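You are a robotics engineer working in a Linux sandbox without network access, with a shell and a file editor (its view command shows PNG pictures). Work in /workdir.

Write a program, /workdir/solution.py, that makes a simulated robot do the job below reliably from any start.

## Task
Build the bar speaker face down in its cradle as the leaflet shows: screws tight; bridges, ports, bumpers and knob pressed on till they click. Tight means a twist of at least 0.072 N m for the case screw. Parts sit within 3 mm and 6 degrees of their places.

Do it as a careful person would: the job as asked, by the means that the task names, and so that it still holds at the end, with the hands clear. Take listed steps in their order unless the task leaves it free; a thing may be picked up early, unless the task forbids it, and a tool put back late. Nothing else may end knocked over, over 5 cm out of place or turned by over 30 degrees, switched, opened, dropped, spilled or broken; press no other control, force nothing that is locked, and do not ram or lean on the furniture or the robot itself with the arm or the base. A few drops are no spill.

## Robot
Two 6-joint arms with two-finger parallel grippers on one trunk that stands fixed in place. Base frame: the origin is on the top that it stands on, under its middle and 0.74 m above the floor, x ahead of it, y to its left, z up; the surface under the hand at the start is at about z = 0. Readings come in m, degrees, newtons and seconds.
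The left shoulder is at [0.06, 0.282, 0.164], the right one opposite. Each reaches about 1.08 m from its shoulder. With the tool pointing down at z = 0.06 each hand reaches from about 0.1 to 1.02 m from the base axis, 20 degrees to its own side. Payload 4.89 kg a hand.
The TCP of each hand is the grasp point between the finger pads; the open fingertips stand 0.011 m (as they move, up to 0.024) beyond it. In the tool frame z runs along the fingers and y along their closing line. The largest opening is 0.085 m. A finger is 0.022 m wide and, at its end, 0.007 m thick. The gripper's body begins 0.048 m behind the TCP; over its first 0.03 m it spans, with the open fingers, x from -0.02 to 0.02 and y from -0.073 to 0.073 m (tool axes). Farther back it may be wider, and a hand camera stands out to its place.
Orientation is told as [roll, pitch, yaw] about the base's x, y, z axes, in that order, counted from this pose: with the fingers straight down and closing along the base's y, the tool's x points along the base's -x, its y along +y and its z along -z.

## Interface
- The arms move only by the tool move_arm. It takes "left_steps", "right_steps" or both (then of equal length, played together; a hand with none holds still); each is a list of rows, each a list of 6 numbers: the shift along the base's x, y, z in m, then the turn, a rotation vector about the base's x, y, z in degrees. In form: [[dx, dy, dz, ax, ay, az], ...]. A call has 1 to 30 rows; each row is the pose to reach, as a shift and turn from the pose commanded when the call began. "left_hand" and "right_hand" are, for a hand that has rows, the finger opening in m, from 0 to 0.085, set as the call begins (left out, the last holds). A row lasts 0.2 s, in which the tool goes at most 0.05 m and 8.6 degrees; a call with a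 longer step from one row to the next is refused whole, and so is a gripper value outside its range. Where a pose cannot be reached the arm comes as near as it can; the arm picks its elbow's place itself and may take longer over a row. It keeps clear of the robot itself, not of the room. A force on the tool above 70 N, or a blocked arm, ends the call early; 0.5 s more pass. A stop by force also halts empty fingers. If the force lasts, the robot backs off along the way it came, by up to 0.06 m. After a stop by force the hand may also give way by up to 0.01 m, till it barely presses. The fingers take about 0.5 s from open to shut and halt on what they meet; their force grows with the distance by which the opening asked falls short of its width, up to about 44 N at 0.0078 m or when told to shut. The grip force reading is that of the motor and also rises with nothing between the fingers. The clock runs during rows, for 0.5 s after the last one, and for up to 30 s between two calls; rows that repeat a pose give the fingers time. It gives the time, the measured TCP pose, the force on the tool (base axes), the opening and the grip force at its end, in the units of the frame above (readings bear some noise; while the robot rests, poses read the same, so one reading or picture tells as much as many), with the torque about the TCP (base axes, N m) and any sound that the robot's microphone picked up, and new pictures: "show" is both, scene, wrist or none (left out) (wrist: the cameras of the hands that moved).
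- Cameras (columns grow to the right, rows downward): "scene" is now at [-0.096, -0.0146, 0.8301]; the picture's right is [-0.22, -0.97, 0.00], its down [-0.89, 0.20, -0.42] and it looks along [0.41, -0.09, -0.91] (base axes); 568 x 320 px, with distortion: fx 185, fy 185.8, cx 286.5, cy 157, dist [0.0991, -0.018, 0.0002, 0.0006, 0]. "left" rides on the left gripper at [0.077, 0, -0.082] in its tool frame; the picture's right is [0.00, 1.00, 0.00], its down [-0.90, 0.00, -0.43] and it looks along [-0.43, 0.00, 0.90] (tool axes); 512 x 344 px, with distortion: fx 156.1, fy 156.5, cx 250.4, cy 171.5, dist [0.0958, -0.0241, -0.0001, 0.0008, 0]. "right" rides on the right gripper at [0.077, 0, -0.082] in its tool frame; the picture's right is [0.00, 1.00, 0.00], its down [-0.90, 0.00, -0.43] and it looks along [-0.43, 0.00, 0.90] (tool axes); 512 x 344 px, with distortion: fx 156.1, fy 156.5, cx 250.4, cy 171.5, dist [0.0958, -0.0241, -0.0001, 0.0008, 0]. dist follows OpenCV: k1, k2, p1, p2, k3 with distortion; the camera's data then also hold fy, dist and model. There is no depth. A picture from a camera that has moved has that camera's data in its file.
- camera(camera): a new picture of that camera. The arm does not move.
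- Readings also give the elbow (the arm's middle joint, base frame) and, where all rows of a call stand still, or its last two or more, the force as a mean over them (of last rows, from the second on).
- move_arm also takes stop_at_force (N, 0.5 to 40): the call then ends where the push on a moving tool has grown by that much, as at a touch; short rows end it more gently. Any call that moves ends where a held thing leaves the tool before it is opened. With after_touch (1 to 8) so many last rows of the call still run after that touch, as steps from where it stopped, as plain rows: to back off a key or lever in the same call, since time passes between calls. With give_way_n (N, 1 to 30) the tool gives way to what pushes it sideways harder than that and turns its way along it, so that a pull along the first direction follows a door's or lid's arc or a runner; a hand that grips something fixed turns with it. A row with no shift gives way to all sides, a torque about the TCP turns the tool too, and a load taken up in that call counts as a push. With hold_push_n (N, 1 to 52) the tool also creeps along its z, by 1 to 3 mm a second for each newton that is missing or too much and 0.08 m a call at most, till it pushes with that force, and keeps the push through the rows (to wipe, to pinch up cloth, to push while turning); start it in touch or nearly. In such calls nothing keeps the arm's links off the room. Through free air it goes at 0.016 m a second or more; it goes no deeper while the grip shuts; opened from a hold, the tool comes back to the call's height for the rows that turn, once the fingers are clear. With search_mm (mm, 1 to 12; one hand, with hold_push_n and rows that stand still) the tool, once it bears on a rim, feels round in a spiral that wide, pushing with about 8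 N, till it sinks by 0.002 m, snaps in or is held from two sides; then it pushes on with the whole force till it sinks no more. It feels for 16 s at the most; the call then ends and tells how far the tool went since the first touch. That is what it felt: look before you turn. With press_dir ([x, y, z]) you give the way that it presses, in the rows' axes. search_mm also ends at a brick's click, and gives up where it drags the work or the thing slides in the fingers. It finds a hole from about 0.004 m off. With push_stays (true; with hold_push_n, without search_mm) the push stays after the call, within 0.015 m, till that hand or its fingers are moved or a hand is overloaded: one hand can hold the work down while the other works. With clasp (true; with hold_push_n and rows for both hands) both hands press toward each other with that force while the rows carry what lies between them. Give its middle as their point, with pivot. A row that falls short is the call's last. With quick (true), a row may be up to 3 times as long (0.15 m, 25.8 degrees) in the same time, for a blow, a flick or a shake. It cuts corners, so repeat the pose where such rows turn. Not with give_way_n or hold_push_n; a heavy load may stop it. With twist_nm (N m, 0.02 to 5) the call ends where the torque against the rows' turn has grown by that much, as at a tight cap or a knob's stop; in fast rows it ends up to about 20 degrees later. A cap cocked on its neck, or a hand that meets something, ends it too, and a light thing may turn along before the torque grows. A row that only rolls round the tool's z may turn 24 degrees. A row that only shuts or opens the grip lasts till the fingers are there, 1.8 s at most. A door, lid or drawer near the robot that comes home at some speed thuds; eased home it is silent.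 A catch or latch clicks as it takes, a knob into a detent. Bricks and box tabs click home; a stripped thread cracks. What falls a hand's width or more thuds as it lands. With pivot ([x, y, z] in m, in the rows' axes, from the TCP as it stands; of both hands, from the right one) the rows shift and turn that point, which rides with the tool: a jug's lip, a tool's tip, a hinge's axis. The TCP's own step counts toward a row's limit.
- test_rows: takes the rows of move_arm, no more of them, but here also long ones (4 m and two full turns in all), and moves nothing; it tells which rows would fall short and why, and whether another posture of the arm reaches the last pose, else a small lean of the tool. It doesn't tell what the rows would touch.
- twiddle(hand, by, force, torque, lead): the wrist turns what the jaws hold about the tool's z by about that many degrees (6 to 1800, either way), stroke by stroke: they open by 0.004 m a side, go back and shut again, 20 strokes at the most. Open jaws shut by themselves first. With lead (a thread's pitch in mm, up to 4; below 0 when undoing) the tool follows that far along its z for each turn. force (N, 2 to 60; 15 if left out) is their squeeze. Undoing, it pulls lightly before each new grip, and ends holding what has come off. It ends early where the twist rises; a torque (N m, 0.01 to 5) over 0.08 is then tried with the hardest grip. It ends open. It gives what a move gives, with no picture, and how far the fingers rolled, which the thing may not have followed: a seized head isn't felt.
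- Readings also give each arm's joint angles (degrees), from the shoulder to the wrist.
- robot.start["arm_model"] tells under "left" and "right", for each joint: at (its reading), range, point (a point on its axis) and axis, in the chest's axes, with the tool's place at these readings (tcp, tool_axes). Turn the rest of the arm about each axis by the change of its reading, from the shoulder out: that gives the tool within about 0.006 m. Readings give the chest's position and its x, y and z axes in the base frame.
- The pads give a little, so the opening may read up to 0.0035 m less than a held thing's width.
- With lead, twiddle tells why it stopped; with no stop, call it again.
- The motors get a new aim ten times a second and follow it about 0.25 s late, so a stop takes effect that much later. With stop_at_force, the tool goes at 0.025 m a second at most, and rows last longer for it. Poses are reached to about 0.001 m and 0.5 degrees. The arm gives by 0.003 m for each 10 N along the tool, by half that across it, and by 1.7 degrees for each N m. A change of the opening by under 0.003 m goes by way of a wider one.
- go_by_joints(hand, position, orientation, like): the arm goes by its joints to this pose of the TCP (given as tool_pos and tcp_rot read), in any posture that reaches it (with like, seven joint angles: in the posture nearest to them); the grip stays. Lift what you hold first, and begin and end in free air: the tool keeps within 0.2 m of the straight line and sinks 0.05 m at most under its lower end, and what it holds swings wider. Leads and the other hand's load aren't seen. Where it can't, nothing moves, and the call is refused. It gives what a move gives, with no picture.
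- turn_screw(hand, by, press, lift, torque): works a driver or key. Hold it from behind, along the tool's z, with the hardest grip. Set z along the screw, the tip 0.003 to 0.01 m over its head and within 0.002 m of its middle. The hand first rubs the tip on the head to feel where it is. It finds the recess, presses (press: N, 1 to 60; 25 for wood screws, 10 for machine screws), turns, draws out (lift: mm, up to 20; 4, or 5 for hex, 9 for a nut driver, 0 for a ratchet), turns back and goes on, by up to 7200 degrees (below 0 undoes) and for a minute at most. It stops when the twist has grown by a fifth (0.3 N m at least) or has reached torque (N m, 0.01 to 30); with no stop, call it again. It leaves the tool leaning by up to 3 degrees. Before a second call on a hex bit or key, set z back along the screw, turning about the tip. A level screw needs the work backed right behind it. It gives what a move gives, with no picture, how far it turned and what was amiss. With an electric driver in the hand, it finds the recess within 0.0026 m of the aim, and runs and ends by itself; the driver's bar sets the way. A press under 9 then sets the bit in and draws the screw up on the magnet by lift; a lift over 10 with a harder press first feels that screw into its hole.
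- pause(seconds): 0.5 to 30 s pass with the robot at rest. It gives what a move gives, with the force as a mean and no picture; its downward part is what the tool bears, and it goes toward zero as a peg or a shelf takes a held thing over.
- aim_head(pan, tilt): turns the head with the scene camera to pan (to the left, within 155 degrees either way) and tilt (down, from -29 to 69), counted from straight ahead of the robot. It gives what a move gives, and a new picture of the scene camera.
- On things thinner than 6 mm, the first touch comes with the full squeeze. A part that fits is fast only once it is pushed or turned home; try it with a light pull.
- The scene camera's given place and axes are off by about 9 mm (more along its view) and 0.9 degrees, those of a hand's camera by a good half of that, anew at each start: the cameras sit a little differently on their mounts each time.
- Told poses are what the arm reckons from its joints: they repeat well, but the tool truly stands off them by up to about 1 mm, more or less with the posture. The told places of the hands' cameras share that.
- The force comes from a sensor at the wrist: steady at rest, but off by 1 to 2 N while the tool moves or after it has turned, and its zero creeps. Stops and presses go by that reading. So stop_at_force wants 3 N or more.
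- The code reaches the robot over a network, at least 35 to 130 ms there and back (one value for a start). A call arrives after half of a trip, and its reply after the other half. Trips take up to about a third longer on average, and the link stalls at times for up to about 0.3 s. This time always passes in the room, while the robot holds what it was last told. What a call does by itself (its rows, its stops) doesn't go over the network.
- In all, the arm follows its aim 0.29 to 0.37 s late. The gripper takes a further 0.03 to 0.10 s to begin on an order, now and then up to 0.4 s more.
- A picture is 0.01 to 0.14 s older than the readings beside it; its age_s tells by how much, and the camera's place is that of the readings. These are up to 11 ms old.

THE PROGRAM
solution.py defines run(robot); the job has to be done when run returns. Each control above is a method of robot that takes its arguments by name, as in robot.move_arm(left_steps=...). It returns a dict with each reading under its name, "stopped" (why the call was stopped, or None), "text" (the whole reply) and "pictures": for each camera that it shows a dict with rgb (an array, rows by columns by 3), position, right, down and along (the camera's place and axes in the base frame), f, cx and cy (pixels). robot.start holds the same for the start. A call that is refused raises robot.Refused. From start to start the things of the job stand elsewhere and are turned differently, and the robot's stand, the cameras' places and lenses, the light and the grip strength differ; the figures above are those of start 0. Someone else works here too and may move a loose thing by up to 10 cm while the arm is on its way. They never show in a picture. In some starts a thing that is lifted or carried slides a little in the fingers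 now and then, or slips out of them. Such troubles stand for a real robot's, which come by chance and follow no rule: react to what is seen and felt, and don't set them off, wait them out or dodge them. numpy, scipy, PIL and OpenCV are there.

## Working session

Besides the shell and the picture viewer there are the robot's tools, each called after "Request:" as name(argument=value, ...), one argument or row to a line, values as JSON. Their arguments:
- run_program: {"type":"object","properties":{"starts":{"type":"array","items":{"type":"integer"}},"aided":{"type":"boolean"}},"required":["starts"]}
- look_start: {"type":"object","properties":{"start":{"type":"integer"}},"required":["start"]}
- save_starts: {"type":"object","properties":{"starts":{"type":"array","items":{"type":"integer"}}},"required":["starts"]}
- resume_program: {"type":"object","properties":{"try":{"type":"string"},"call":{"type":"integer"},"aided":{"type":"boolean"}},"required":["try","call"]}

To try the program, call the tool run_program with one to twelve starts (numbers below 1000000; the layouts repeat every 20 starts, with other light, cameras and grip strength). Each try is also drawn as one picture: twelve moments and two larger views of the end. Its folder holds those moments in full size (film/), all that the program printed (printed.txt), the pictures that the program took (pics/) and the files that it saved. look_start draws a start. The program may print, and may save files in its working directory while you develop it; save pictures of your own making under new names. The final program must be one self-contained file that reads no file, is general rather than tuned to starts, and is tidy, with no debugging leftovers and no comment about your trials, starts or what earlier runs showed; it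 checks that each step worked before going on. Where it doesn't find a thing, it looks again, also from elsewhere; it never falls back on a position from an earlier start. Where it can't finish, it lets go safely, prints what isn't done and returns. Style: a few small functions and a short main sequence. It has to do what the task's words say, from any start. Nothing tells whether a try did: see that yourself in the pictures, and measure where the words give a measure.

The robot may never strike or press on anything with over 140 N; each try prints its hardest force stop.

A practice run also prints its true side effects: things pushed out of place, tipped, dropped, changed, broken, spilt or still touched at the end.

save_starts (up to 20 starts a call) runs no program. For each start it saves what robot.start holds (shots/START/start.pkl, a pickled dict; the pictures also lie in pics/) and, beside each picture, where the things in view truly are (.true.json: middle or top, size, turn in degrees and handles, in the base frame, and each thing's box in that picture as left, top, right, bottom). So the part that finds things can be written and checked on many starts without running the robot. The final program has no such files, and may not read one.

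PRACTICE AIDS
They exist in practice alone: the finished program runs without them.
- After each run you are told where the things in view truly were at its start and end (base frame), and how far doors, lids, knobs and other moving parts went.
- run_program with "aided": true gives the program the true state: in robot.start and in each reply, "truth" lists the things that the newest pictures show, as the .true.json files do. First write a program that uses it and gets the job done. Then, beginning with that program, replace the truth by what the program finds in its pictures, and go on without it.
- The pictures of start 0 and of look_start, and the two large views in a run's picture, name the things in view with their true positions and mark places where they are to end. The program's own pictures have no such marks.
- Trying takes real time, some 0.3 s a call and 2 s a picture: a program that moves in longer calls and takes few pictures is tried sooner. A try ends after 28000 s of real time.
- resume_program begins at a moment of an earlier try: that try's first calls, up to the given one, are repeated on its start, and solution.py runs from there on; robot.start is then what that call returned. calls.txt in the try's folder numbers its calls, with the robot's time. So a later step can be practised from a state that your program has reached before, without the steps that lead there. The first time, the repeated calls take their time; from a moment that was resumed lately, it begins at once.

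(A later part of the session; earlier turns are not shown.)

```bash
cd /workdir && cat src/10_geometry* src/20_kinds* src/30_view* src/35_find*
```

```text
"""Builds the bar speaker in its cradle, in the order of the leaflet.

Lengths are in mm, angles in degrees, and poses are 4 x 4 matrices in the base frame.
"""
import itertools
import re
from collections import namedtuple
from dataclasses import dataclass
from functools import cached_property

import cv2
import numpy as np
from scipy.ndimage import binary_opening, gaussian_filter1d
from scipy.spatial import cKDTree
from scipy.spatial.distance import cdist
from scipy.spatial.transform import Rotation

cv2.setNumThreads(1)


class Trouble(Exception):
    """A step did not work out."""


# ---------------------------------------------------------------- geometry

def frame(x=0.0, y=0.0, z=0.0, roll=0.0, pitch=0.0, yaw=0.0):
    pose = np.eye(4)
    pose[:3, :3] = Rotation.from_euler("xyz", [roll, pitch, yaw], degrees=True).as_matrix()
    pose[:3, 3] = x, y, z
    return pose


def angles(pose):
    """Roll, pitch and yaw."""
    return np.degrees([np.arctan2(pose[2, 1], pose[2, 2]), -np.arcsin(np.clip(pose[2, 0], -1, 1)),
                       np.arctan2(pose[1, 0], pose[0, 0])])


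def tilt(pose):
    return np.degrees(np.arccos(np.clip(pose[2, 2], -1, 1)))


def is_toppled(pose):
    return tilt(pose) > 55


def wrap(angle, period=360):
    return (angle + period / 2) % period - period / 2


def raised(pose, height):
    return frame(z=height) @ pose


def at_height(pose, z):
    return raised(pose, z - pose[2, 3])


def turned(pose, yaw):
    """Turned about the upright through its origin."""
    return frame(*pose[:3, 3], yaw=yaw) @ frame(*-pose[:3, 3]) @ pose


def apply(pose, points):
    return np.asarray(points, float) @ pose[:3, :3].T + pose[:3, 3]


def apart(a, b):
    """Level distance between two poses."""
    return np.linalg.norm(a[:2, 3] - b[:2, 3])


def unit(vectors):
    return vectors / (np.linalg.norm(vectors, axis=-1, keepdims=True) + 1e-12)


inverse = np.linalg.inv

# An upright box, or a cylinder of diameter `length` where there is no width.
Solid = namedtuple("Solid", "x y bottom top length width", defaults=[None])


def grown(s, by):
    return Solid(s.x, s.y, s.bottom - by, s.top + by, s.length + 2 * by, s.width and s.width + 2 * by)


def distance(solids, points):
    """Roughly how far the points are from the nearest solid; below zero inside it."""
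    nearest = np.full(points.shape[:-1], np.inf)
    for s in solids:
        x, y, z = points[..., 0] - s.x, points[..., 1] - s.y, points[..., 2]
        if s.width is None:
            side = np.hypot(x, y) - s.length / 2
        else:
            side = np.maximum(abs(x) - s.length / 2, abs(y) - s.width / 2)
        nearest = np.minimum(nearest, np.maximum(side, np.maximum(s.bottom - z, z - s.top)))
    return nearest


def balls(points):
    """Balls are rows of x, y, z and radius."""
    return np.c_[points, np.zeros(len(points))]


def gap_between(a, b):
    """The least gap between two sets of balls."""
    return np.min(cdist(a[:, :3], b[:, :3]) - a[:, 3:] - b[:, 3])


def pierced(solids, points, eye, behind=False):
    """Whether a solid lies on the way from each point to the eye, or also behind the point."""
    rays = eye - points + 1e-9
    hit = np.zeros(len(points), bool)
    for s in solids:
        origins = points - (s.x, s.y, (s.bottom + s.top) / 2)
        half = np.array([s.length, s.width or s.length, s.top - s.bottom]) / 2
        low, high = (-half - origins) / rays, (half - origins) / rays
        enter, leave = np.minimum(low, high).max(1), np.maximum(low, high).min(1)
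        if s.width is None:
            square = np.sum(rays[:, :2] ** 2, 1)
            middle = -np.sum(origins[:, :2] * rays[:, :2], 1) / square
            chord = np.sqrt(np.maximum(middle ** 2 - (np.sum(origins[:, :2] ** 2, 1) - half[0] ** 2) / square, 0))
            enter, leave = np.maximum(enter, middle - chord), np.minimum(leave, middle + chord)
        hit |= (leave > enter) & (enter < 1) & (behind | (leave > 0))
    return hit


# Edges are rows of a point and its tangent.

def line(a, b):
    a, b = np.array(a, float), np.array(b, float)
    count = int(2 * np.sqrt(np.linalg.norm(b - a))) + 1
    return np.c_[a + (np.arange(count)[:, None] + 0.5) / count * (b - a), np.tile(unit(b - a), (count, 1))]


def ring(x, y, z, diameter):
    a = np.linspace(0, 2 * np.pi, int(np.clip(diameter, 10, 24)) * 2, endpoint=False)
    return np.c_[x + diameter / 2 * np.cos(a), y + diameter / 2 * np.sin(a), z + 0 * a, -np.sin(a), np.cos(a), 0 * a]


def corners(x, y, length, width):
    return [(x + i * length / 2, y + j * width / 2) for i, j in ((-1, -1), (1, -1), (1, 1), (-1, 1))]


def rectangle(x, y, z, length, width):
    points = [(*corner, z) for corner in corners(x, y, length, width)]
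    return [line(points[i - 1], points[i]) for i in range(4)]


def edges_of(s, eye):
    """The edges of a solid, for a cylinder with the two sides that bound it as the eye sees it."""
    if s.width is None:
        centre = np.array([s.x, s.y])
        toward = eye[:2] - centre
        spread = np.arccos(min(1, s.length / 2 / (np.linalg.norm(toward) + 1e-9)))
        feet = [centre + s.length / 2 * np.array([np.cos(a), np.sin(a)])
                for a in np.arctan2(toward[1], toward[0]) + np.array([-spread, spread])]
        level = [ring(s.x, s.y, z, s.length) for z in (s.bottom, s.top)]
    else:
        feet = corners(s.x, s.y, s.length, s.width)
        level = rectangle(s.x, s.y, s.bottom, s.length, s.width) + rectangle(s.x, s.y, s.top, s.length, s.width)
    return level + [line((*foot, s.bottom), (*foot, s.top)) for foot in feet]


def skeleton(solids):
    """Points along the edges of the solids."""
    return np.vstack([edge[:, :3] for s in solids for edge in edges_of(s, np.array([1e4, 0, 0]))])


def normals(edges, eye):
    """Across the edges and across the line of sight."""
    return unit(np.cross(edges[:, 3:], eye - edges[:, :3]))


def silhouette(solids, eye):
    """Points on the outline that the eye sees, and their outward normals."""
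    edges = np.vstack([edge for s in solids for edge in edges_of(s, eye)])
    edges = edges[abs(np.sum(edges[:, 3:] * unit(eye - edges[:, :3]), 1)) < 0.95]
    points, across = edges[:, :3], normals(edges, eye)
    inner, outer = (pierced(solids, points + side * 0.1 * across, eye, behind=True) for side in (-1, 1))
    return points[inner != outer], (across * np.where(inner, 1, -1)[:, None])[inner != outer]


# ---------------------------------------------------------------- the things
# Each has its origin under its middle and stands as it is built in.

MAT, GREEN, ORANGE, BLUE, WOOD, DARK, GREY, HIDDEN = range(8)

# Where the fingertips go, the hand's yaw, the width between the pads, how poor a grip it is,
# and whether the part can be built in from it.
Grip = namedtuple("Grip", "x y tip yaw width cost final", defaults=[0, True])


@dataclass(eq=False)
class Kind:
    name: str
    body: list
    outline: list = ()      # solids whose silhouette shows well
    marks: list = ()        # other edges that show well
    vague: list = ()        # solids around whatever spoils those edges
    spots: tuple = ()       # points that differ in colour from a second set; on a green thing they are greener
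    faint: float = 0.08     # a contrast of those spots that tells nothing
    colours: tuple = (GREY,)
    shade: float = 0.3      # how much brightness counts against hue at its edges
    period: int = 0         # the turn after which it looks the same; 0 if it is round
    grips: list = ()
    spare: float = 14.0     # how much wider than it the fingers come
    squeeze: float = 7.0    # and how much narrower they are told to shut
    toppled: tuple = ()     # the tilts at which it may also come to rest

    @cached_property
    def points(self):
        return skeleton(self.body)

    @cached_property
    def size(self):
        return max(s.length for s in self.body)

    @cached_property
    def waist(self):
        """The middle of its widest part."""
        return next(np.array([0, 0, (s.bottom + s.top) / 2]) for s in self.body if s.length == self.size)

    def resting(self, place, yaw, tipped):
        """Its pose with the waist over this place of what it rests on, and the top tipped toward the yaw."""
        pose = frame(pitch=tipped, yaw=yaw) @ frame(*-self.waist, yaw=90)
        return frame(*place) @ raised(pose, -apply(pose, self.points)[:, 2].min())


@dataclass(eq=False)
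class Thing:
    kind: Kind
    pose: np.ndarray
    sure: bool = True       # not so a part that has turned up somewhere new and was only seen from afar

    @property
    def middle(self):
        return apply(self.pose, self.kind.waist)


def gap_to(things, points):
    """How far each of the points is from the nearest of the things."""
    gaps = [distance(t.kind.body, apply(inverse(t.pose), points)) for t in things]
    return np.min(gaps, 0) if gaps else np.full(np.shape(points)[:-1], np.inf)


def rings(places, z, diameter):
    return [ring(x, y, z, diameter) for x, y in places]


def dots(edges):
    return np.vstack(edges)[:, :3]


def cell_ribs(*rows):
    return dots([line((a, side * y, 6.5), (b, side * y, 6.5))
                 for a, b in ((-51, -47), (-13, -6)) for y in rows for side in (-1, 1)])


DRIVER_PLACES = [(-112, 0), (112, 0)]
SCREW_PLACES = corners(0, 0, 320.8, 70.4)
PORT_PLACES = [(-78, 25), (78, 25)]
BUMPER_PLACES = [(-123, 0), (123, 0)]
KNOB_PLACE = (48, -12)

CRADLE_PLATE = Solid(0, 0, 0, 11.3, 379, 124)
CRADLE_STOPS = [Solid(x, y, 11, 35, 44, 15) for x, y in corners(0, 0, 240, 106)] + [Solid(x, 0, 11, 35, 15, 44) for x in (-178, 178)]
CRADLE_TABS = [s for side in (-1, 1) for s in (Solid(202 * side, 0, 0, 4, 26, 28), Solid(204 * side, 0, 4, 9, 11))]
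CRADLE = Kind("cradle", [CRADLE_PLATE] + CRADLE_STOPS + CRADLE_TABS, [CRADLE_PLATE], vague=CRADLE_STOPS + CRADLE_TABS, period=180)

LEAFLET = Kind("leaflet", [Solid(0, 0.15 * z, z - 11, z + 11, 420, 193 - 0.72 * z) for z in range(0, 265, 22)],
               marks=[line((-210, -96.5, 1), (210, -96.5, 1))] + [line((x, -96, 0), (x, 39, 265)) for x in (-210, 210)],
               period=360)

POSTS = [Solid(x, y, 0, 43, 11) for x, y in SCREW_PLACES] + [Solid(x, 0, 0, 39, 8) for x in (-152, -72, 72, 152)]
WALLS = [s for side in (-1, 1) for s in (Solid(0, 43.7 * side, 0, 23.4, 340, 2.6), Solid(168.7 * side, 0, 0, 23.4, 2.6, 90))]
HOUSING = Kind("front housing", [Solid(0, 0, 0, 1.2, 340, 90)] + WALLS + POSTS,
               [Solid(0, 0, 0.4, 23.4, 339.7, 90)], rings(DRIVER_PLACES, 1, 47.1),
               vague=[grown(s, 1) for s in POSTS], spots=(cell_ribs(20.4), cell_ribs(12, 28)), colours=(DARK, GREY), period=360,
               grips=[grip for yaw in (0, 180) for grip in (Grip(-5, 0, 3.3, yaw, 43), Grip(0, -43.7, 8, yaw, 2.7, 25),
                                                           Grip(0, 43.7, 8, yaw, 2.7, 25))], spare=7, squeeze=9, toppled=(90, -90))

SHELL_BOX, HUMP = Solid(0, 0, 0.4, 22.3, 339.8, 89.7), Solid(-16, 0, 22, 38, 57, 40)
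SHELL = Kind("rear shell", [SHELL_BOX, HUMP], [SHELL_BOX],
             rings(PORT_PLACES, 22.1, 18.8) + rings([KNOB_PLACE], 22.1, 10.2) + rings(SCREW_PLACES, 22.1, 5.1),
             vague=[HUMP], spots=(dots(rings(PORT_PLACES, 22, 10)), dots(rings(PORT_PLACES, 22, 30))), period=360,
             grips=[Grip(-5, 0, 24.5, yaw, 40) for yaw in (0, 180)], squeeze=9, toppled=(90, -90))

MESH = Kind("mesh disc", [Solid(0, 0, 0, 6, 55)], marks=[ring(0, 0, 6, 55.4)], grips=[Grip(0, 0, 1, 0, 55)], squeeze=5.5)

DRIVER = Kind("driver", [Solid(0, 0, 0, 6, 55), Solid(0, 0, 6, 22, 36), Solid(0, 0, 22, 24, 33.9)],
              marks=[ring(0, 0, 24, 33.9), ring(0, 0, 6, 55)],
              spots=(dots([ring(0, 0, 18.5, 36.5)]), dots([ring(0, 0, 24, 20)])), grips=[Grip(0, 0, 14, 0, 36)],
              toppled=(120, 180))

BRIDGE = Kind("bridge", [Solid(0, 0, 0, 8, 94, 16)], marks=rectangle(0, 0, 8, 94, 16.1) + rings([(-40, 0), (40, 0)], 8, 5),
              period=180, grips=[Grip(0, 0, 1.2, 0, 16)])

BOARD_FITTINGS = [Solid(-11, 6, 1, 19.5, 18, 20), Solid(10, -12, 1, 14, 14, 14), Solid(10, -12, 14, 48, 6)]
BOARD = Kind("sound board", [Solid(0, 0, 0, 1.6, 48, 58)] + BOARD_FITTINGS,
             marks=rectangle(0, 0, 1.6, 48, 58) + [ring(10, -12, 48, 6)], vague=[grown(s, 1.5) for s in BOARD_FITTINGS[:2]],
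             spots=(dots([ring(10, -12, 14, 11)]), dots([ring(-11, 6, 19.5, 10)])), colours=(GREEN,), period=360,
             grips=[Grip(-13, 6, 6, yaw, 20) for yaw in (0, 180)] + [Grip(10, -12, 24, yaw, 6, 0, False) for yaw in range(0, 360, 20)])

CELL = Kind("cell pack", [Solid(0, 0, 0, 19, 65, 37)], [Solid(0, 0, 5, 15.4, 63.4, 36)],
            vague=[Solid(x, y, 0, 19, 8) for x, y in corners(0, 0, 63, 36)], colours=(BLUE,), period=180,
            grips=[Grip(0, 0, 5, 0, 37)], toppled=(90,))

SCREW = Kind("screw", [Solid(0, 0, 0, 16, 4), Solid(0, 0, 16, 20, 8.6)], marks=[ring(0, 0, 19.8, 8.2)], shade=0.1,
             grips=[Grip(x, 0, 9, 0, 9, abs(x)) for x in (0, 6, -6)], toppled=(81,))

BORE = dots([ring(0, 0, 0, 2.5)]), dots([ring(0, 0, 0, 10)])

BUMPER_BODY = [Solid(0, 0, 0, 6, 18.4), Solid(0, 0, 6, 11, 19.2), Solid(0, 0, 11, 12, 17)]
BUMPER = Kind("bumper", BUMPER_BODY, BUMPER_BODY, spots=BORE, faint=0.3, colours=(ORANGE,), grips=[Grip(0, 0, 2, 0, 20)],
              toppled=(90, 180))

PORT_BODY = [Solid(0, 0, 0, 14, 17), Solid(0, 0, 14, 22, 26.3)]
PORT = Kind("port", PORT_BODY, PORT_BODY, [ring(0, 0, 22, 13.8)], colours=(DARK, GREY),
            spots=(dots([ring(0, 0, 22, 9)]), dots([ring(0, 0, 22, 20)])), grips=[Grip(0, 0, 15.5, 0, 27)],
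            toppled=(73, 180))

KNOB = Kind("knob", [Solid(0, 0, 0, 14, 26), Solid(0, 0, 14, 15, 24.2)], marks=[ring(0, 0, 14.8, 24.2)],
            spots=BORE, faint=0.3, grips=[Grip(0, 0, 1.5, 0, 26)], toppled=(90, 180))

MAST = [Solid(-5, 0, 0, 85, 96), Solid(-20, 0, 85, 105, 190, 58), Solid(-30, 0, 100, 800, 100, 60)]
ROBOT_FEET = [Solid(-5, 0, -1, 20, 110), Solid(60, -420, -1, 20, 180), Solid(60, 420, -1, 20, 180)]

HALVES = [HOUSING, SHELL]
SMALL_PARTS = [MESH, DRIVER, BRIDGE, BOARD, CELL, BUMPER, PORT, KNOB]


# ---------------------------------------------------------------- pictures

FINGER = [(0, 6, 8), (6, 11, 11), (11, 38, 14.5)]       # its thickness between two heights above its tip


def fingertip(gap):
    """How far the fingertips stand beyond the TCP."""
    return np.interp(gap, [0, 20, 40, 55, 70, 85], [24.3, 24.3, 22.9, 20.6, 16.8, 11.0])


def gripper_solids(gap):
    tip = -fingertip(gap)
    solids = [Solid(0, 0, tip + 58, 100, 40, 120 + gap * 0.3)]
    for side in (-1, 1):
        solids += [Solid(0, side * (gap + thick) / 2, tip + low, tip + high, 22, thick) for low, high, thick in FINGER]
        solids += [Solid(0, side * (gap / 2 + 12), tip + 38, tip + 58, 30, 32)]
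    return solids


def sample(image, pixels):
    pixels = np.asarray(pixels, np.float32)
    flat = pixels.reshape(len(pixels), -1, 2)
    values = cv2.remap(image, flat, None, cv2.INTER_CUBIC, borderMode=cv2.BORDER_REPLICATE)
< truncated lines 357-418 >
...5), total / 440])

    @cached_property
    def colours(self):
        green, warm, light = self.tones
        return np.select([~self.clear, warm < -0.22, (warm > 0.25) & (abs(green + 0.11) < 0.08), warm > 0.09,
                          light < 0.26, green > 0.18, green < 0.07],
                         [HIDDEN, BLUE, ORANGE, WOOD, DARK, GREEN, GREY], MAT).astype(np.uint8)

    def under(self, image, points):
        """What an image of the picture's size holds at these points."""
        columns, rows = np.clip(self.project(points).round(), 0, np.array(image.shape[1::-1]) - 1).astype(int).T
        return image[rows.T, columns.T]

    def sees(self, points):
        return self.under(self.clear, points)

    def across(self, points, outward):
        """The pixels of edge points, and the directions across the edges in the picture."""
        pixels = self.project(points)
        along = self.project(points + 0.1 * unit(np.cross(self.eye - points, outward))) - pixels
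        return pixels, unit(np.c_[-along[:, 1], along[:, 0]])

    def find_edges(self, points, outward, reach, shade):
        """The clearest edge within reach of each point: its pixel, its normal and its contrast."""
        pixels, normal = self.across(points, outward)
        steps = np.arange(-reach - 2, reach + 2.1, 0.25)
        lines = pixels[:, None] + steps[:, None] * normal[:, None]
        sideways = (normal[:, ::-1] * (0.8, -0.8))[:, None]
        colours = sum(sample(self.rgb, lines + k * sideways) for k in (-1, 0, 1)) / 3
        mat = unit(self.mat_colour)
        colours = 2 * (colours - (1 - shade) * (colours @ mat)[..., None] * mat)
        slope = 4 * np.linalg.norm(gaussian_filter1d(colours, 2.4, axis=1, order=1), axis=2)[:, 7:-7]
        before, here, after = slope[:, :-2], slope[:, 1:-1], slope[:, 2:]
        peaks = here * ((here >= before) & (here >= after))
        best = np.arange(len(points)), np.argmax(peaks * (1 - 0.6 * (steps[8:-8] / reach) ** 2), 1)
        offset = steps[8:-8][best[1]] + np.clip((before - after)[best] / np.minimum(before - 2 * here + after, -1e-6)[best], -1, 1) / 8
        return pixels + offset[:, None] * normal, normal, peaks[best]


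def exposed(kind, pose, points, view):
    """Which of these points of a thing the view shows."""
    eye = apply(inverse(pose), view.eye)
    return view.sees(apply(pose, points)) & ~pierced([grown(s, -0.3) for s in kind.body], points, eye)


def covered(things, points, eye, behind=False):
    """Which points lie behind one of the things."""
    hidden = np.zeros(len(points), bool)
    for thing in things:
        back = inverse(thing.pose)
        hidden |= pierced([grown(s, 1) for s in thing.kind.body], apply(back, points), apply(back, eye), behind)
    return hidden


def seen_edges(kind, pose, view, others=()):
    """Points on the edges of a thing that the view shows, and their normals, in the thing's frame."""
    eye = apply(inverse(pose), view.eye)
    outline = kind.body if is_toppled(pose) else kind.outline
    points, outward = silhouette(outline, eye) if outline else np.empty((2, 0, 3))
    if kind.marks:
        marks = np.vstack(kind.marks)
        marks = marks[exposed(kind, pose, marks[:, :3], view)]
        points, outward = np.vstack([points, marks[:, :3]]), np.vstack([outward, normals(marks, eye)])
    there = apply(pose, points)
    seen = view.sees(there) & ~pierced(kind.vague, points, eye, behind=True) & ~covered(others, there, view.eye)
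    return points[seen], outward[seen]


Fit = namedtuple("Fit", "pose values support")      # the support is the share of the thing's edges that were found


def fit(kind, place, spread, views, reaches=(5, 3, 1.5), others=()):
    """Lays a thing on the edges in the views. place(values) gives its pose; the values start at 0 +- spread."""
    values, spread = np.zeros(len(spread)), np.array(spread, float)
    for reach in reaches:
        pose, matches = place(values), []
        shade = Kind.shade if is_toppled(pose) else kind.shade
        for view in views:
            points, outward = seen_edges(kind, pose, view, others)
            if len(points):
                matches.append((view, points, *view.find_edges(apply(pose, points), outward @ pose[:3, :3].T, reach, shade)))
        if not matches:
            return Fit(pose, values, 0.0)

        def misses(trial):
            there = place(trial)
            return np.concatenate([np.sum((view.project(apply(there, points)) - pixels) * normal, 1)
                                   for view, points, pixels, normal, _ in matches])

        contrast = np.concatenate([match[-1] for match in matches])
        trust = contrast ** 2 / (contrast ** 2 + 6 ** 2)
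        miss, change = misses(values), np.zeros(len(values))
        slopes = np.array([(misses(values + 0.01 * step) - miss) / 0.01 for step in np.eye(len(values))]).T
        for scale in np.geomspace(reach, reach / 5, 8):
            weighted = slopes.T * trust / (1 + ((miss + slopes @ change) / scale) ** 2)
            change = -np.linalg.solve(weighted @ slopes + np.diag(0.3 / spread ** 2), weighted @ miss + 0.3 * values / spread ** 2)
        values = values + change
    support = np.mean((abs(miss + slopes @ change) < 0.47 * reach) * np.clip(contrast / 3 - 0.7, 0, 1))
    return Fit(place(values), values, support)


def fit_level(kind, pose, views, reaches=(5, 3, 1.5), others=()):
    """Fits a thing that stands at a known height."""
    return fit(kind, lambda v: frame(v[0], v[1]) @ turned(pose, v[2]), [5, 5, 5], views, reaches, others)


# ---------------------------------------------------------------- finding things

CELL_SIZE = 4.0
BENCH = np.stack(np.meshgrid(np.arange(-80, 900, CELL_SIZE), np.arange(-900, 900, CELL_SIZE), [0.0], indexing="ij"), -1)[:, :, 0]

Sighting = namedtuple("Sighting", "score kind pose")


def cell_of(pose):
    return tuple(np.clip((pose[:2, 3] - BENCH[0, 0, :2]) // CELL_SIZE, 0, np.array(BENCH.shape[:2]) - 1).astype(int))


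def spot_bonus(kind, pose, views):
    """For how clearly the spots show that tell this kind, or this end of it, from another."""
    contrasts = []
    for view in views if kind.spots else ():
        spot, plain = (points[exposed(kind, pose, points, view)] for points in kind.spots)
        if len(spot) > 5 and len(plain) > 5:
            spot, plain = (sample(view.rgb, view.project(apply(pose, points))).mean(0) for points in (spot, plain))
            if GREEN in kind.colours:
                contrasts.append(2 * (spot[1] / spot.sum() - plain[1] / plain.sum()))
            else:
                contrasts.append(np.linalg.norm(3 * (spot - plain) - 2 * np.mean(spot - plain)) / np.linalg.norm(spot + plain))
    return np.clip(0.4 * np.mean(contrasts) / kind.faint - 0.4, -0.3, 0.3) if contrasts else 0.0


def best_sighting(guesses, views, reaches=(5, 3, 1.5)):
    """Of the guessed kinds and poses, the one that fits best."""
    best = Sighting(0.0, None, None)
    for kind, pose in guesses:
        found = fit_level(kind, pose, views, reaches)
        score = found.support + spot_bonus(kind, found.pose, views)
        if found.support > 0.3 and score > best.score:
            best = Sighting(score, kind, found.pose)
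    return best


def area_and_middle(pixels):
    moments = cv2.moments(cv2.convexHull(np.float32(pixels)))
    return moments["m00"], np.array([moments["m10"], moments["m01"]]) / max(moments["m00"], 1e-6)


def blobs(view):
    """The pixels of each patch that stands free on the mat."""
    wood = cv2.dilate(cv2.erode(np.uint8(view.colours == WOOD), np.ones((13, 13))), np.ones((17, 17))) > 0
    mask = cv2.morphologyEx(np.uint8((view.colours != MAT) & ~wood), cv2.MORPH_CLOSE, np.ones((3, 3)))
    count, labels, sizes, _ = cv2.connectedComponentsWithStats(cv2.morphologyEx(mask, cv2.MORPH_OPEN, np.ones((3, 3))))
    for label in range(1, count):
        if 25 < sizes[label, cv2.CC_STAT_AREA] < 9000:
            blob = labels == label
            around = view.colours[(cv2.dilate(np.uint8(blob), np.ones((5, 5))) > 0) & ~blob]
            if np.mean(around == MAT) > 0.6:
                yield np.argwhere(blob)[:, ::-1]


def guesses_for(blob, view):
    """The kinds and poses that would give a patch of this colour and size."""
    area, middle = area_and_middle(blob)
    _, size, yaw = cv2.minAreaRect(np.float32(view.on_level(blob, 4)[:, :2]))
    yaw += 90 * (size[1] > size[0])
    place = view.on_level(middle, 8)[0]
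    for kind in SMALL_PARTS:
        if np.isin(view.colours[blob[:, 1], blob[:, 0]], kind.colours).mean() > (0.15 if kind is BOARD else 0.35):
            for turn in range(0, 360, 30) if kind.period == 360 else [0]:
                pose = frame(*place[:2], yaw=yaw + turn)
                expected, expected_middle = area_and_middle(view.project(apply(pose, skeleton(kind.body[:3]))))
                if (0.3 if kind is BOARD else 0.5) < area / expected < 1.7:
                    yield kind, frame(*place - view.on_level(expected_middle, 8)[0]) @ pose


def distinct(sightings):
    """The best of the sightings at each place."""
    things = []
    for _, kind, pose in sorted(sightings, key=lambda s: -s.score):
        if all(apart(t.pose, pose) > 16 and gap_to([t], apply(pose, (0, 0, 1))) > 3 for t in things):
            things.append(Thing(kind, pose))
    return things


def find_small_parts(views, others):
    sightings = []
    for view in views:
        for blob in blobs(view):
            score, kind, pose = best_sighting(guesses_for(blob, view), [view])
            if score > 0.35 and gap_to(others, apply(pose, (0, 0, 1))) > 3:
                sightings.append(best_sighting([(kind, pose)], nearest_views(views, pose, 3), (3, 1.5)))
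    return distinct(s for s in sightings if s.score > 0.4)


def screw_evidence(place, view, others):
    """How much less green than the mat around it the head of a screw at this place looks."""
    head = np.r_[place, 19]
    around = dots([ring(*head, 22)])
    around = around[unit(around - head)[:, :2] @ unit(view.eye[:2] - place) < 0.8]
    around = around[view.sees(around) & ~covered(others, around, view.eye, behind=True)]
    if len(around) < 14 or np.linalg.norm(head - view.eye) > 420 or covered(others, head[None], view.eye, behind=True)[0]:
        return None
    green = view.tones[0]
    return np.percentile(view.under(green, around), 10) - view.under(green, dots([ring(*head, 3)])).min()


def find_screws(views, others):
    """The standing screws, the clearest first."""
    sightings = []
    for view in views:
        green = cv2.GaussianBlur(view.tones[0], (0, 0), 1)
        dip = cv2.morphologyEx(green, cv2.MORPH_CLOSE, np.ones((15, 15))) - green
        on_mat = cv2.blur(np.float32(view.colours == MAT), (21, 21)) > 0.5
        for pixel in np.argwhere((dip > 0.025) & (green == cv2.erode(green, np.ones((5, 5)))) & on_mat & view.clear):
            place = view.on_level(pixel[::-1], 19)[0, :2]
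            near = [t for t in others if gap_to([t], np.r_[place, 10]) < 80]
            if (screw_evidence(place, view, near) or 0) > 0.02:
                evidence = [e for e in (screw_evidence(place, v, near) for v in views) if e is not None]
                if np.median(evidence) > 0.015:
                    sightings.append(Sighting(np.sum(evidence) / (len(evidence) + 1), SCREW, frame(*place)))
    return distinct(sightings)


def chart(views, colours, z=0.0):
    """For each cell of the bench, how many views show one of these colours there, and how many show the cell."""
    seen = np.array([view.under(view.colours, BENCH + (0, 0, z)) for view in views])
    return np.isin(seen, colours).sum(0), (seen != HIDDEN).sum(0)


def find_rectangles(share, length, width, count=3):
    """Where a rectangle best covers the high cells of a chart, with low cells around it."""
    reach = int(length / 2 / CELL_SIZE) + 8
    offsets = np.moveaxis(np.mgrid[-reach:reach + 1, -reach:reach + 1, :1], 0, -1)[:, :, 0] * CELL_SIZE
    yaws, scores = range(-90, 90, 4), []
    for yaw in yaws:
        outside = distance([Solid(0, 0, -99, 99, length, width)], apply(frame(yaw=-yaw), offsets))
        inner, rim = outside < 0, abs(outside - 6) < 6
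        scores.append(cv2.filter2D(np.float32(share), -1, inner / inner.sum() - 0.7 * rim / rim.sum(),
                                   borderType=cv2.BORDER_CONSTANT))
    best, turn = np.max(scores, 0), np.argmax(scores, 0)
    for _ in range(count):
        cell = np.unravel_index(np.argmax(best), best.shape)
        yield frame(*BENCH[cell], yaw=yaws[turn[cell]])
        best[np.linalg.norm(BENCH - BENCH[cell], axis=-1) < 100] = -9


def find_cradle(views):
    wood, seen = chart(views, [WOOD], 11)
    return next(find_rectangles((2 * wood - seen) / np.maximum(seen, 1), 379, 124))


def half_sightings(kind, views, free, z, tilts):
    """How well the front housing or the rear shell fits the long grey patches at this height."""
    grey, seen = chart(views, [DARK, GREY], z + 14)
    for place in find_rectangles(np.where(free, (2 * grey - seen) / np.maximum(seen, 1), -1), 340, 45 if 90 in tilts else 90):
        near, ends = nearest_views(views, place), [place, turned(place, 180)]
        if not tilts:
            yield best_sighting([(kind, pose) for pose in ends], near, (9, 6, 3, 1.5))
        for pose, roll, shift in itertools.product(ends, tilts, range(-70, 71, 35) if 90 in tilts else [0]):
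            start = pose @ frame(shift, 0, z + 12, roll) @ frame(z=-12)
            found = fit(kind, lambda v: start @ frame(*v), [12, 12, 12, 12, 6, 6], near, (16, 12, 9, 6, 3, 1.5))
            yield Sighting(found.support + spot_bonus(kind, found.pose, near) - 0.1, kind, found.pose)


def find_halves(views, kinds, free):
    """Flat on the mat, propped on something or standing on one side."""
    for kind in kinds:
        best = Sighting(0.0, None, None)
        for z, tilts in [(0, ()), *((z, (0, -25, 25)) for z in (15, 35, 55)), (33, kind.toppled)]:
            if best.score < 0.95:
                best = max(best, *half_sightings(kind, views, free, z, tilts), key=lambda s: s.score)
        log("half", kind.name, float(best.score), *([] if best.kind is None else [best.pose[:3, 3], angles(best.pose)]))
        if best.score > 0.8:
            yield Thing(kind, best.pose)


def find_leaflet(views, on_mat):
    """By its foot, a grey strip in every view."""
    grey, seen = chart(views, [GREY])
    feet = find_rectangles(np.where(on_mat, (2 * grey - seen) / np.maximum(seen, 1), 0), 420, 193, 1)
    poses = [turned(pose, 180 * (pose[0, 1] < 0)) @ frame(y=shift) for pose in feet for shift in (-30, -15, 0, 15)]
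    best = best_sighting([(LEAFLET, pose) for pose in poses], views, (9, 6, 3, 1.5))
    return Thing(LEAFLET, best.pose) if best.kind else None


def nearest_views(views, pose, count=5):
    views = [view for view in views if view.sees(pose[:3, 3])]
    return sorted(views, key=lambda view: np.linalg.norm(view.eye - pose[:3, 3]))[:count]
```

```bash
cd /workdir && cat src/37_strays* src/40_arm* src/50_bench*
```

```text
# ---------------------------------------------------------------- finding a part that has gone astray

def votes_for(kind, view, known):
    """For each pixel 1 on a new patch that may be of this kind, 0 on a known thing of its colour, else -2."""
    alike, light = view.colours == kind.colours[0], view.tones[2]
    new = alike.copy()
    for thing in known:
        filled = view.filled_by([grown(s, 2) for s in thing.kind.body], thing.pose) & view.clear
        if thing.kind in HALVES and kind.colours[0] == GREY and filled.any():
            filled &= light < 1.2 * np.percentile(light[filled], 85)
        elif thing.kind is CRADLE:
            filled = view.filled_by([grown(s, 2) for s in CRADLE_TABS], thing.pose)
        if kind.colours[0] in (GREY, *thing.kind.colours):
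            new &= ~filled
    _, labels, sizes, _ = cv2.connectedComponentsWithStats(np.uint8(binary_opening(new, np.ones((2, 2)))))
    lengths = np.hypot(sizes[:, cv2.CC_STAT_WIDTH], sizes[:, cv2.CC_STAT_HEIGHT]) * view.eye[2] / view.focus[0]
    return np.select([~alike, labels == 0, lengths[labels] < 2 * kind.size + 50], [-2, 0, 1], -2)


def odd_places(kind, views, known, cells, count):
    """Points over these cells of the bench where the views agree on something new that has the colour of this kind."""
    if len(views) < 2:
        return
    points = np.concatenate([BENCH[cells] + (0, 0, z) for z in range(3, 76, 3)])
    votes = np.array([view.under(votes_for(kind, view, known), points) for view in views])
    points, votes = points[np.sum(votes > 0, 0) > 1], votes[:, np.sum(votes > 0, 0) > 1]
    weight = np.sum(votes * [view.sees(points) & ~covered(known, points, view.eye) for view in views], 0)
    left = (weight > 0) & (gap_to(known, points) > 1)
    for _ in range(count):
        points, weight = points[left], weight[left]
        if not len(points):
            return
        groups = cKDTree(points).query_ball_point(points[::len(points) // 500 + 1], 0.6 * kind.size)
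        group = max(groups, key=lambda group: weight[group].sum())
        place = np.average(points[group], 0, weight[group])
        yield place
        left = np.linalg.norm((points - place)[:, :2], axis=1) > max(16, 0.7 * kind.size)


def overlap(kind, pose, view, votes):
    """How well a part at this pose matches the new patch of its colour, from 0 to 1."""
    inside, around = (view.filled_by([grown(s, by) for s in kind.body], pose) & view.clear for by in (0, 9))
    return 2 * np.sum(votes[inside] > 0) / (inside.sum() - 0.7 * np.sum(votes[inside] == 0) + np.sum(votes[around] > 0) + 1)


def sightings_at(place, kind, views, known):
    """How well a part fits here in each way that it may lie, on the mat or on something else."""
    near = [t for t in known if gap_to([t], place) < kind.size + 30]
    votes = [votes_for(kind, view, known) for view in views]
    propped = gap_to(near, place) < kind.size / 2 + 15
    for tipped in (0, *kind.toppled):
        for yaw in range(0, 360 if tipped % 180 else kind.period or 1, 30):
            pose = kind.resting((0, 0, 0), yaw, tipped)
            x, y, z = place - apply(pose, kind.points.mean(0))
            starts = [(0, [6, 6, 0.01, 0.01, 0.01, 20])] + [(z, [6, 6, 6, kind.size / 5, kind.size / 5, 20])] * bool(propped)
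            for height, spread in starts:
                found = fit(kind, lambda v: frame(x, y, height) @ frame(*v) @ pose, spread, views, (8, 5, 3, 2), near)
                match = np.mean([overlap(kind, found.pose, *pair) for pair in zip(views, votes)])
                spots = {0: 0.5, 180: 1.5}.get(tipped, 0) * spot_bonus(kind, found.pose, views)
                yield Sighting(match + found.support / 2 + spots - 0.1 * (height != 0), kind, found.pose)


# ---------------------------------------------------------------- arms
# The hand's frame has its origin at the TCP, z up the fingers, y along their closing line and the camera at -x.

TRAVEL = 125.0          # height of the TCP at which hand and load clear all but the leaflet
HIGH = 330.0            # at which they clear that too
LOW = 100.0             # and down to which an empty hand may go
CAMERA = frame(-77, 0, 82, 154.5, 0, 90)
WRIST = np.array([0.0, 0.0, 242.0])
SHOULDER_OFFSET = 134.0
NEAREST, FARTHEST = 258.0, 880.0    # of the wrist from the arm's own axis
TWIST_LIMIT = 165.0
DOWN = [0, 0, -1]


def hand_solids(gap):
    return gripper_solids(gap) + [Solid(-65, 0, 66, 115, 70, 46), Solid(0, 0, 110, 140, 84), Solid(0, 0, 140, 200, 84)]


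HAND_POINTS = skeleton(hand_solids(55))[::3]


class Arm:
    """One arm with its gripper and camera; both arms share one dict of the newest readings."""

    def __init__(self, robot, side, readings):
        self.robot, self.side, self.readings = robot, side, readings
        self.sign = 1 if side == "left" else -1
        self.axis = np.array([60.0, self.sign * 420.0])
        self.hub, self.parked = frame(*self.around(350, 0), 200), frame(*self.around(450, 100), 300, yaw=self.sign * 100)
        self.mount, self.offset = CAMERA, np.zeros(3)
        self.clicks = self.knocks = 0

    def read(self, name):
        return np.array(self.readings[f"{self.side}_{name}"], float)

    @property
    def pose(self):
        return frame(*self.read("tool_pos") * 1000 + self.offset, *self.read("tcp_rot"))

    @property
    def gap(self):
        return float(self.read("finger_gap")) * 1000

    def around(self, radius, bearing):
        """A place seen from the arm's own axis; the bearing counts from straight ahead outward."""
        return self.axis + radius * np.array([np.cos(np.radians(bearing)), self.sign * np.sin(np.radians(bearing))])

    def span(self, pose):
        return apply(pose, WRIST)[:2] - self.axis

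    def heading(self, pose):
        x, y = self.span(pose)
        return np.degrees(np.arctan2(y, x) + self.sign * np.arcsin(min(1, SHOULDER_OFFSET / np.hypot(x, y))))

    def twist(self, pose):
        """About how far the last joint is turned at this pose."""
        return wrap(angles(pose)[2] - self.heading(pose))

    def in_range(self, pose):
        return NEAREST <= np.linalg.norm(self.span(pose)) <= FARTHEST and abs(self.twist(pose)) < TWIST_LIMIT - 10

    def limbs(self, pose):
        """Balls (x, y, z, radius) along each link of the arm, from its foot to its wrist."""
        foot = frame(*self.axis, yaw=self.heading(pose)) @ np.diag([1, -self.sign, 1, 1])
        hand = inverse(foot) @ pose
        wrist = apply(hand, WRIST)
        x, _, z = wrist - 100 * unit(np.cross((0, 1, 0), hand[:3, 2]))
        reach = np.hypot(x, z - 164)
        rise = np.arctan2(z - 164, x) + np.arccos(min(1, (425 ** 2 + reach ** 2 - 392 ** 2) / (2 * 425 * reach)))
        elbow = [(425 * np.cos(rise), y, 164 + 425 * np.sin(rise)) for y in (138, 7)]
        joints = apply(foot, [(0, 0, 0), (0, 0, 164), (0, 155, 164), *elbow, (x, 0, z), (x, SHOULDER_OFFSET, z), wrist])
        joints = np.c_[joints, (70, 60, 60, 55, 50, 48, 45, 45)]
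        return np.linspace(joints[:-1], joints[1:], 9, axis=1)

    def bulk(self, pose):
        """Balls on the hand and the wrist."""
        return np.vstack([balls(apply(pose, HAND_POINTS)), self.limbs(pose)[4, 4:], *self.limbs(pose)[5:]])

    def rows(self, poses):
        now = self.pose
        turns = Rotation.from_matrix([p[:3, :3] @ now[:3, :3].T for p in poses]).as_rotvec(degrees=True)
        for before, turn in zip(turns, turns[1:]):
            if np.linalg.norm(turn - before) > 180:
                turn -= 360 * unit(turn)
        return np.c_[[(p[:3, 3] - now[:3, 3]) / 1000 for p in poses], turns].tolist()

    def play(self, poses, gap=None, **options):
        """One call of move_arm through these poses."""
        if gap is not None:
            options[f"{self.side}_hand"] = float(np.clip(gap, 0, 85)) / 1000
        reply = self.robot.move_arm(**{f"{self.side}_steps": self.rows(poses)}, **options)
        self.readings.update(reply)
        self.clicks += len(re.findall("snap|click", "".join(re.findall("heard:.*", reply["text"]))))
        return reply

    def way(self, start, end, step=44.0):
        """Poses from start to end that keep off the arm's own axis and within the last joint's range."""
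        a, b = (np.r_[p[:3, 3], angles(p)[:2], self.heading(p) + self.twist(p)] for p in (start, end))
        nearest = min(NEAREST + 15, *(np.linalg.norm(self.span(p)) for p in (start, end)))
        turn = np.hypot(np.linalg.norm(b[3:5] - a[3:5]), abs(b[5] - a[5]) + abs(b[3] - a[3]))
        count = int(max(np.linalg.norm(b[:3] - a[:3]) / step, turn / 8.0)) + 1
        while True:
            poses = [frame(*values) for values in np.linspace(a, b, count + 1)]
            for pose in poses:
                span = self.span(pose)
                pose[:2, 3] += unit(span) * max(0, nearest - np.linalg.norm(span))
            if np.linalg.norm(np.diff([p[:3, 3] for p in poses], axis=0), axis=1).max() < 48:
                return poses[1:]
            count += 1

    def can_follow(self, route, then):
        stride = len(route) // (30 - len(then)) + 1
        tests = (self.rows(route[-1 - first::-stride][::-1] + list(then)) for first in range(stride))
        return all("fall short" not in self.robot.test_rows(**{f"{self.side}_steps": rows})["text"] for rows in tests)

    def follow(self, poses, gap=None, rest=0):
        poses = poses + poses[-1:] * rest
        for first in range(0, len(poses), 30):
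            reply = self.play(poses[first:first + 30], gap)
            self.knocks += bool(reply["stopped"]) and "left the tool" not in reply["stopped"]
            if reply["stopped"] or "out of reach" in reply["text"]:
                raise Trouble(f"the {self.side} arm stopped: {reply['stopped'] or 'out of reach'}")

    def move(self, pose, gap=None, step=44.0, rest=0):
        self.follow(self.way(self.pose, pose, step), gap, rest)

    def feel_down(self, pose, slowly, step=2.0):
        """Goes down to the pose or until it meets something, the last stretch slowly; tells how far above it ended."""
        for goal, length, force in ((raised(pose, slowly), 4.5, 6), (pose, step, 4)):
            if goal is pose or self.pose[2, 3] > goal[2, 3] + 2:
                self.play(self.way(self.pose, goal, length)[:30], stop_at_force=force)
        return self.pose[2, 3] - pose[2, 3]

    def grip(self, gap):
        self.play([self.pose] * 2, gap)

    def press(self, force, **options):
        """Pushes down where the hand stands."""
        self.play([self.pose] * 4, hold_push_n=force, press_dir=DOWN, **options)

    def look(self):
        picture = self.robot.camera(camera=self.side)["pictures"][self.side]
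        return View(picture, self.mount, self.pose, self.gap)


def camera_at(x, y, z, yaw, pitch=0.0):
    """The hand's pose that puts its camera at this place."""
    return frame(x, y, z, 0, pitch, yaw) @ frame(*-CAMERA[:3, 3])


# ---------------------------------------------------------------- the bench

class Bench:
    """What is known of the bench and of the things on it."""

    def __init__(self):
        self.built, self.loose, self.tall = [], [], []
        self.homes = {}         # where the front housing and the rear shell first lay
        self.wall = np.inf
        self.on_mat = None
        self.bare = np.zeros(BENCH.shape[:2], bool)

    def find_bounds(self, views):
        """The mat, the wall behind it and the leaflet on it."""
        bare, seen = chart(views, [MAT])
        mat = BENCH[cv2.morphologyEx(np.uint8(2 * bare > seen), cv2.MORPH_OPEN, np.ones((7, 7))) > 0]
        on_mat = np.all((BENCH >= mat.min(0)) & (BENCH <= mat.max(0)), -1)
        leaflet = find_leaflet(views, on_mat)
        if not leaflet:
            raise Trouble("the leaflet was not found")
        self.tall, self.wall = [leaflet], mat[:, 0].max()
        self.on_mat = on_mat & (gap_to(self.tall, BENCH + (0, 0, 1)) > 0) & (distance(ROBOT_FEET, BENCH) > 0)

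    @property
    def known(self):
        return self.tall + self.built + [t for t in self.loose if t.sure]

    def take_in(self, views, sure=False):
        """Notes the loose parts that the views show."""
        self.bare |= chart(views, [MAT])[0] > 0
        wanted = [kind for kind in HALVES if all(t.kind is not kind for t in self.built + self.loose)]
        free = self.on_mat & (gap_to([t for t in self.loose if t.kind is SHELL], BENCH + (0, 0, 1)) > 10)
        for half in find_halves(views, wanted, free):
            self.loose.append(half)
            self.homes.setdefault(half.kind, half.pose)
        large = self.tall + self.built + [t for t in self.loose if t.kind in HALVES]
        self.note(find_small_parts(views, large), sure)
        self.note(find_screws(views, large + [t for t in self.loose if t.kind in SMALL_PARTS]), sure)

    def note(self, found, sure):
        for new in found:
            old = [t for t in self.loose if apart(t.pose, new.pose) < 16]
            if self.on_mat[cell_of(new.pose)] and not any(t.sure and (t.kind is new.kind or tilt(t.pose) > 1) for t in old):
                self.loose = [t for t in self.loose if t not in old] + [Thing(new.kind, new.pose, sure)]

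    def leads(self, kind, views, centre, radius):
        """Places in this circle where a part of this kind may have got to."""
        glimpsed = [t.middle for t in self.loose if t.kind is kind and not t.sure and np.linalg.norm(t.middle - centre) < radius]
        cells = self.on_mat & (self.bare | (gap_to(self.built + self.loose, BENCH + (0, 0, 1)) < 16))
        odd = odd_places(kind, views, self.known, cells & (np.linalg.norm(BENCH - centre, axis=-1) < radius), 5)
        places = glimpsed + [place for place in odd if all(np.linalg.norm(place - other) > 20 for other in glimpsed)]
        return sorted(places, key=lambda place: np.linalg.norm(place - centre))

    def identify(self, kind, place, views):
        """Notes how a new part of this kind lies, if close views of the place show one; tells whether they do."""
        cells, known = np.linalg.norm((BENCH - place)[..., :2], axis=-1) < kind.size / 2 + 20, self.known
        self.loose = [t for t in self.loose if t.sure or t.kind is not kind or np.linalg.norm(t.middle - place) > 1]
        if not views:
            return False
        score, _, pose = max((s for spot in [place, *odd_places(kind, views, known, cells, 1)]
                              for s in sightings_at(spot, kind, views, known)), key=lambda s: s.score)
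        thing = Thing(kind, pose)
        log("identify", kind.name, place.round(), len(views), "score %.2f" % score, thing.middle.round(1), "tilt %.0f" % tilt(pose))
        if score < 0.75 or gap_to(known, thing.middle) < 0:
            return False
        self.loose = [thing] + [t for t in self.loose if t.sure or gap_to([thing], t.middle) > 14]
        return True

    def obstacles(self, pose):
        """Points on all that stands near this place, known or not."""
        things = self.built + self.loose
        unknown = BENCH[self.on_mat & ~self.bare & (np.linalg.norm(BENCH - pose[:3, 3], axis=-1) < 140)]
        unknown = unknown[gap_to(things, unknown + (0, 0, 1)) > 16]
        points = np.vstack([apply(t.pose, t.kind.points) for t in things] + [unknown + (0, 0, z) for z in (10, 30)])
        return points[np.linalg.norm(points - pose[:3, 3], axis=1) < 200]

    def room(self, points):
        """How far each of the points is from the wall and the leaflet."""
        return np.minimum(self.wall - points[:, 0], gap_to(self.tall, points))

    def free_places(self, near):
        """Places with bare mat all around, the roomy and near ones first."""
        free = self.on_mat & self.bare & (gap_to(self.loose + self.built[:1], BENCH + (0, 0, 1)) > 0)
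        room = cv2.distanceTransform(np.uint8(free), cv2.DIST_L2, 5)[::6, ::6] * CELL_SIZE
        places, room = BENCH[::6, ::6][room > 40], room[room > 40]
        return places[np.argsort(np.linalg.norm(places - near, axis=1) - 8 * np.minimum(room, 65))]
```

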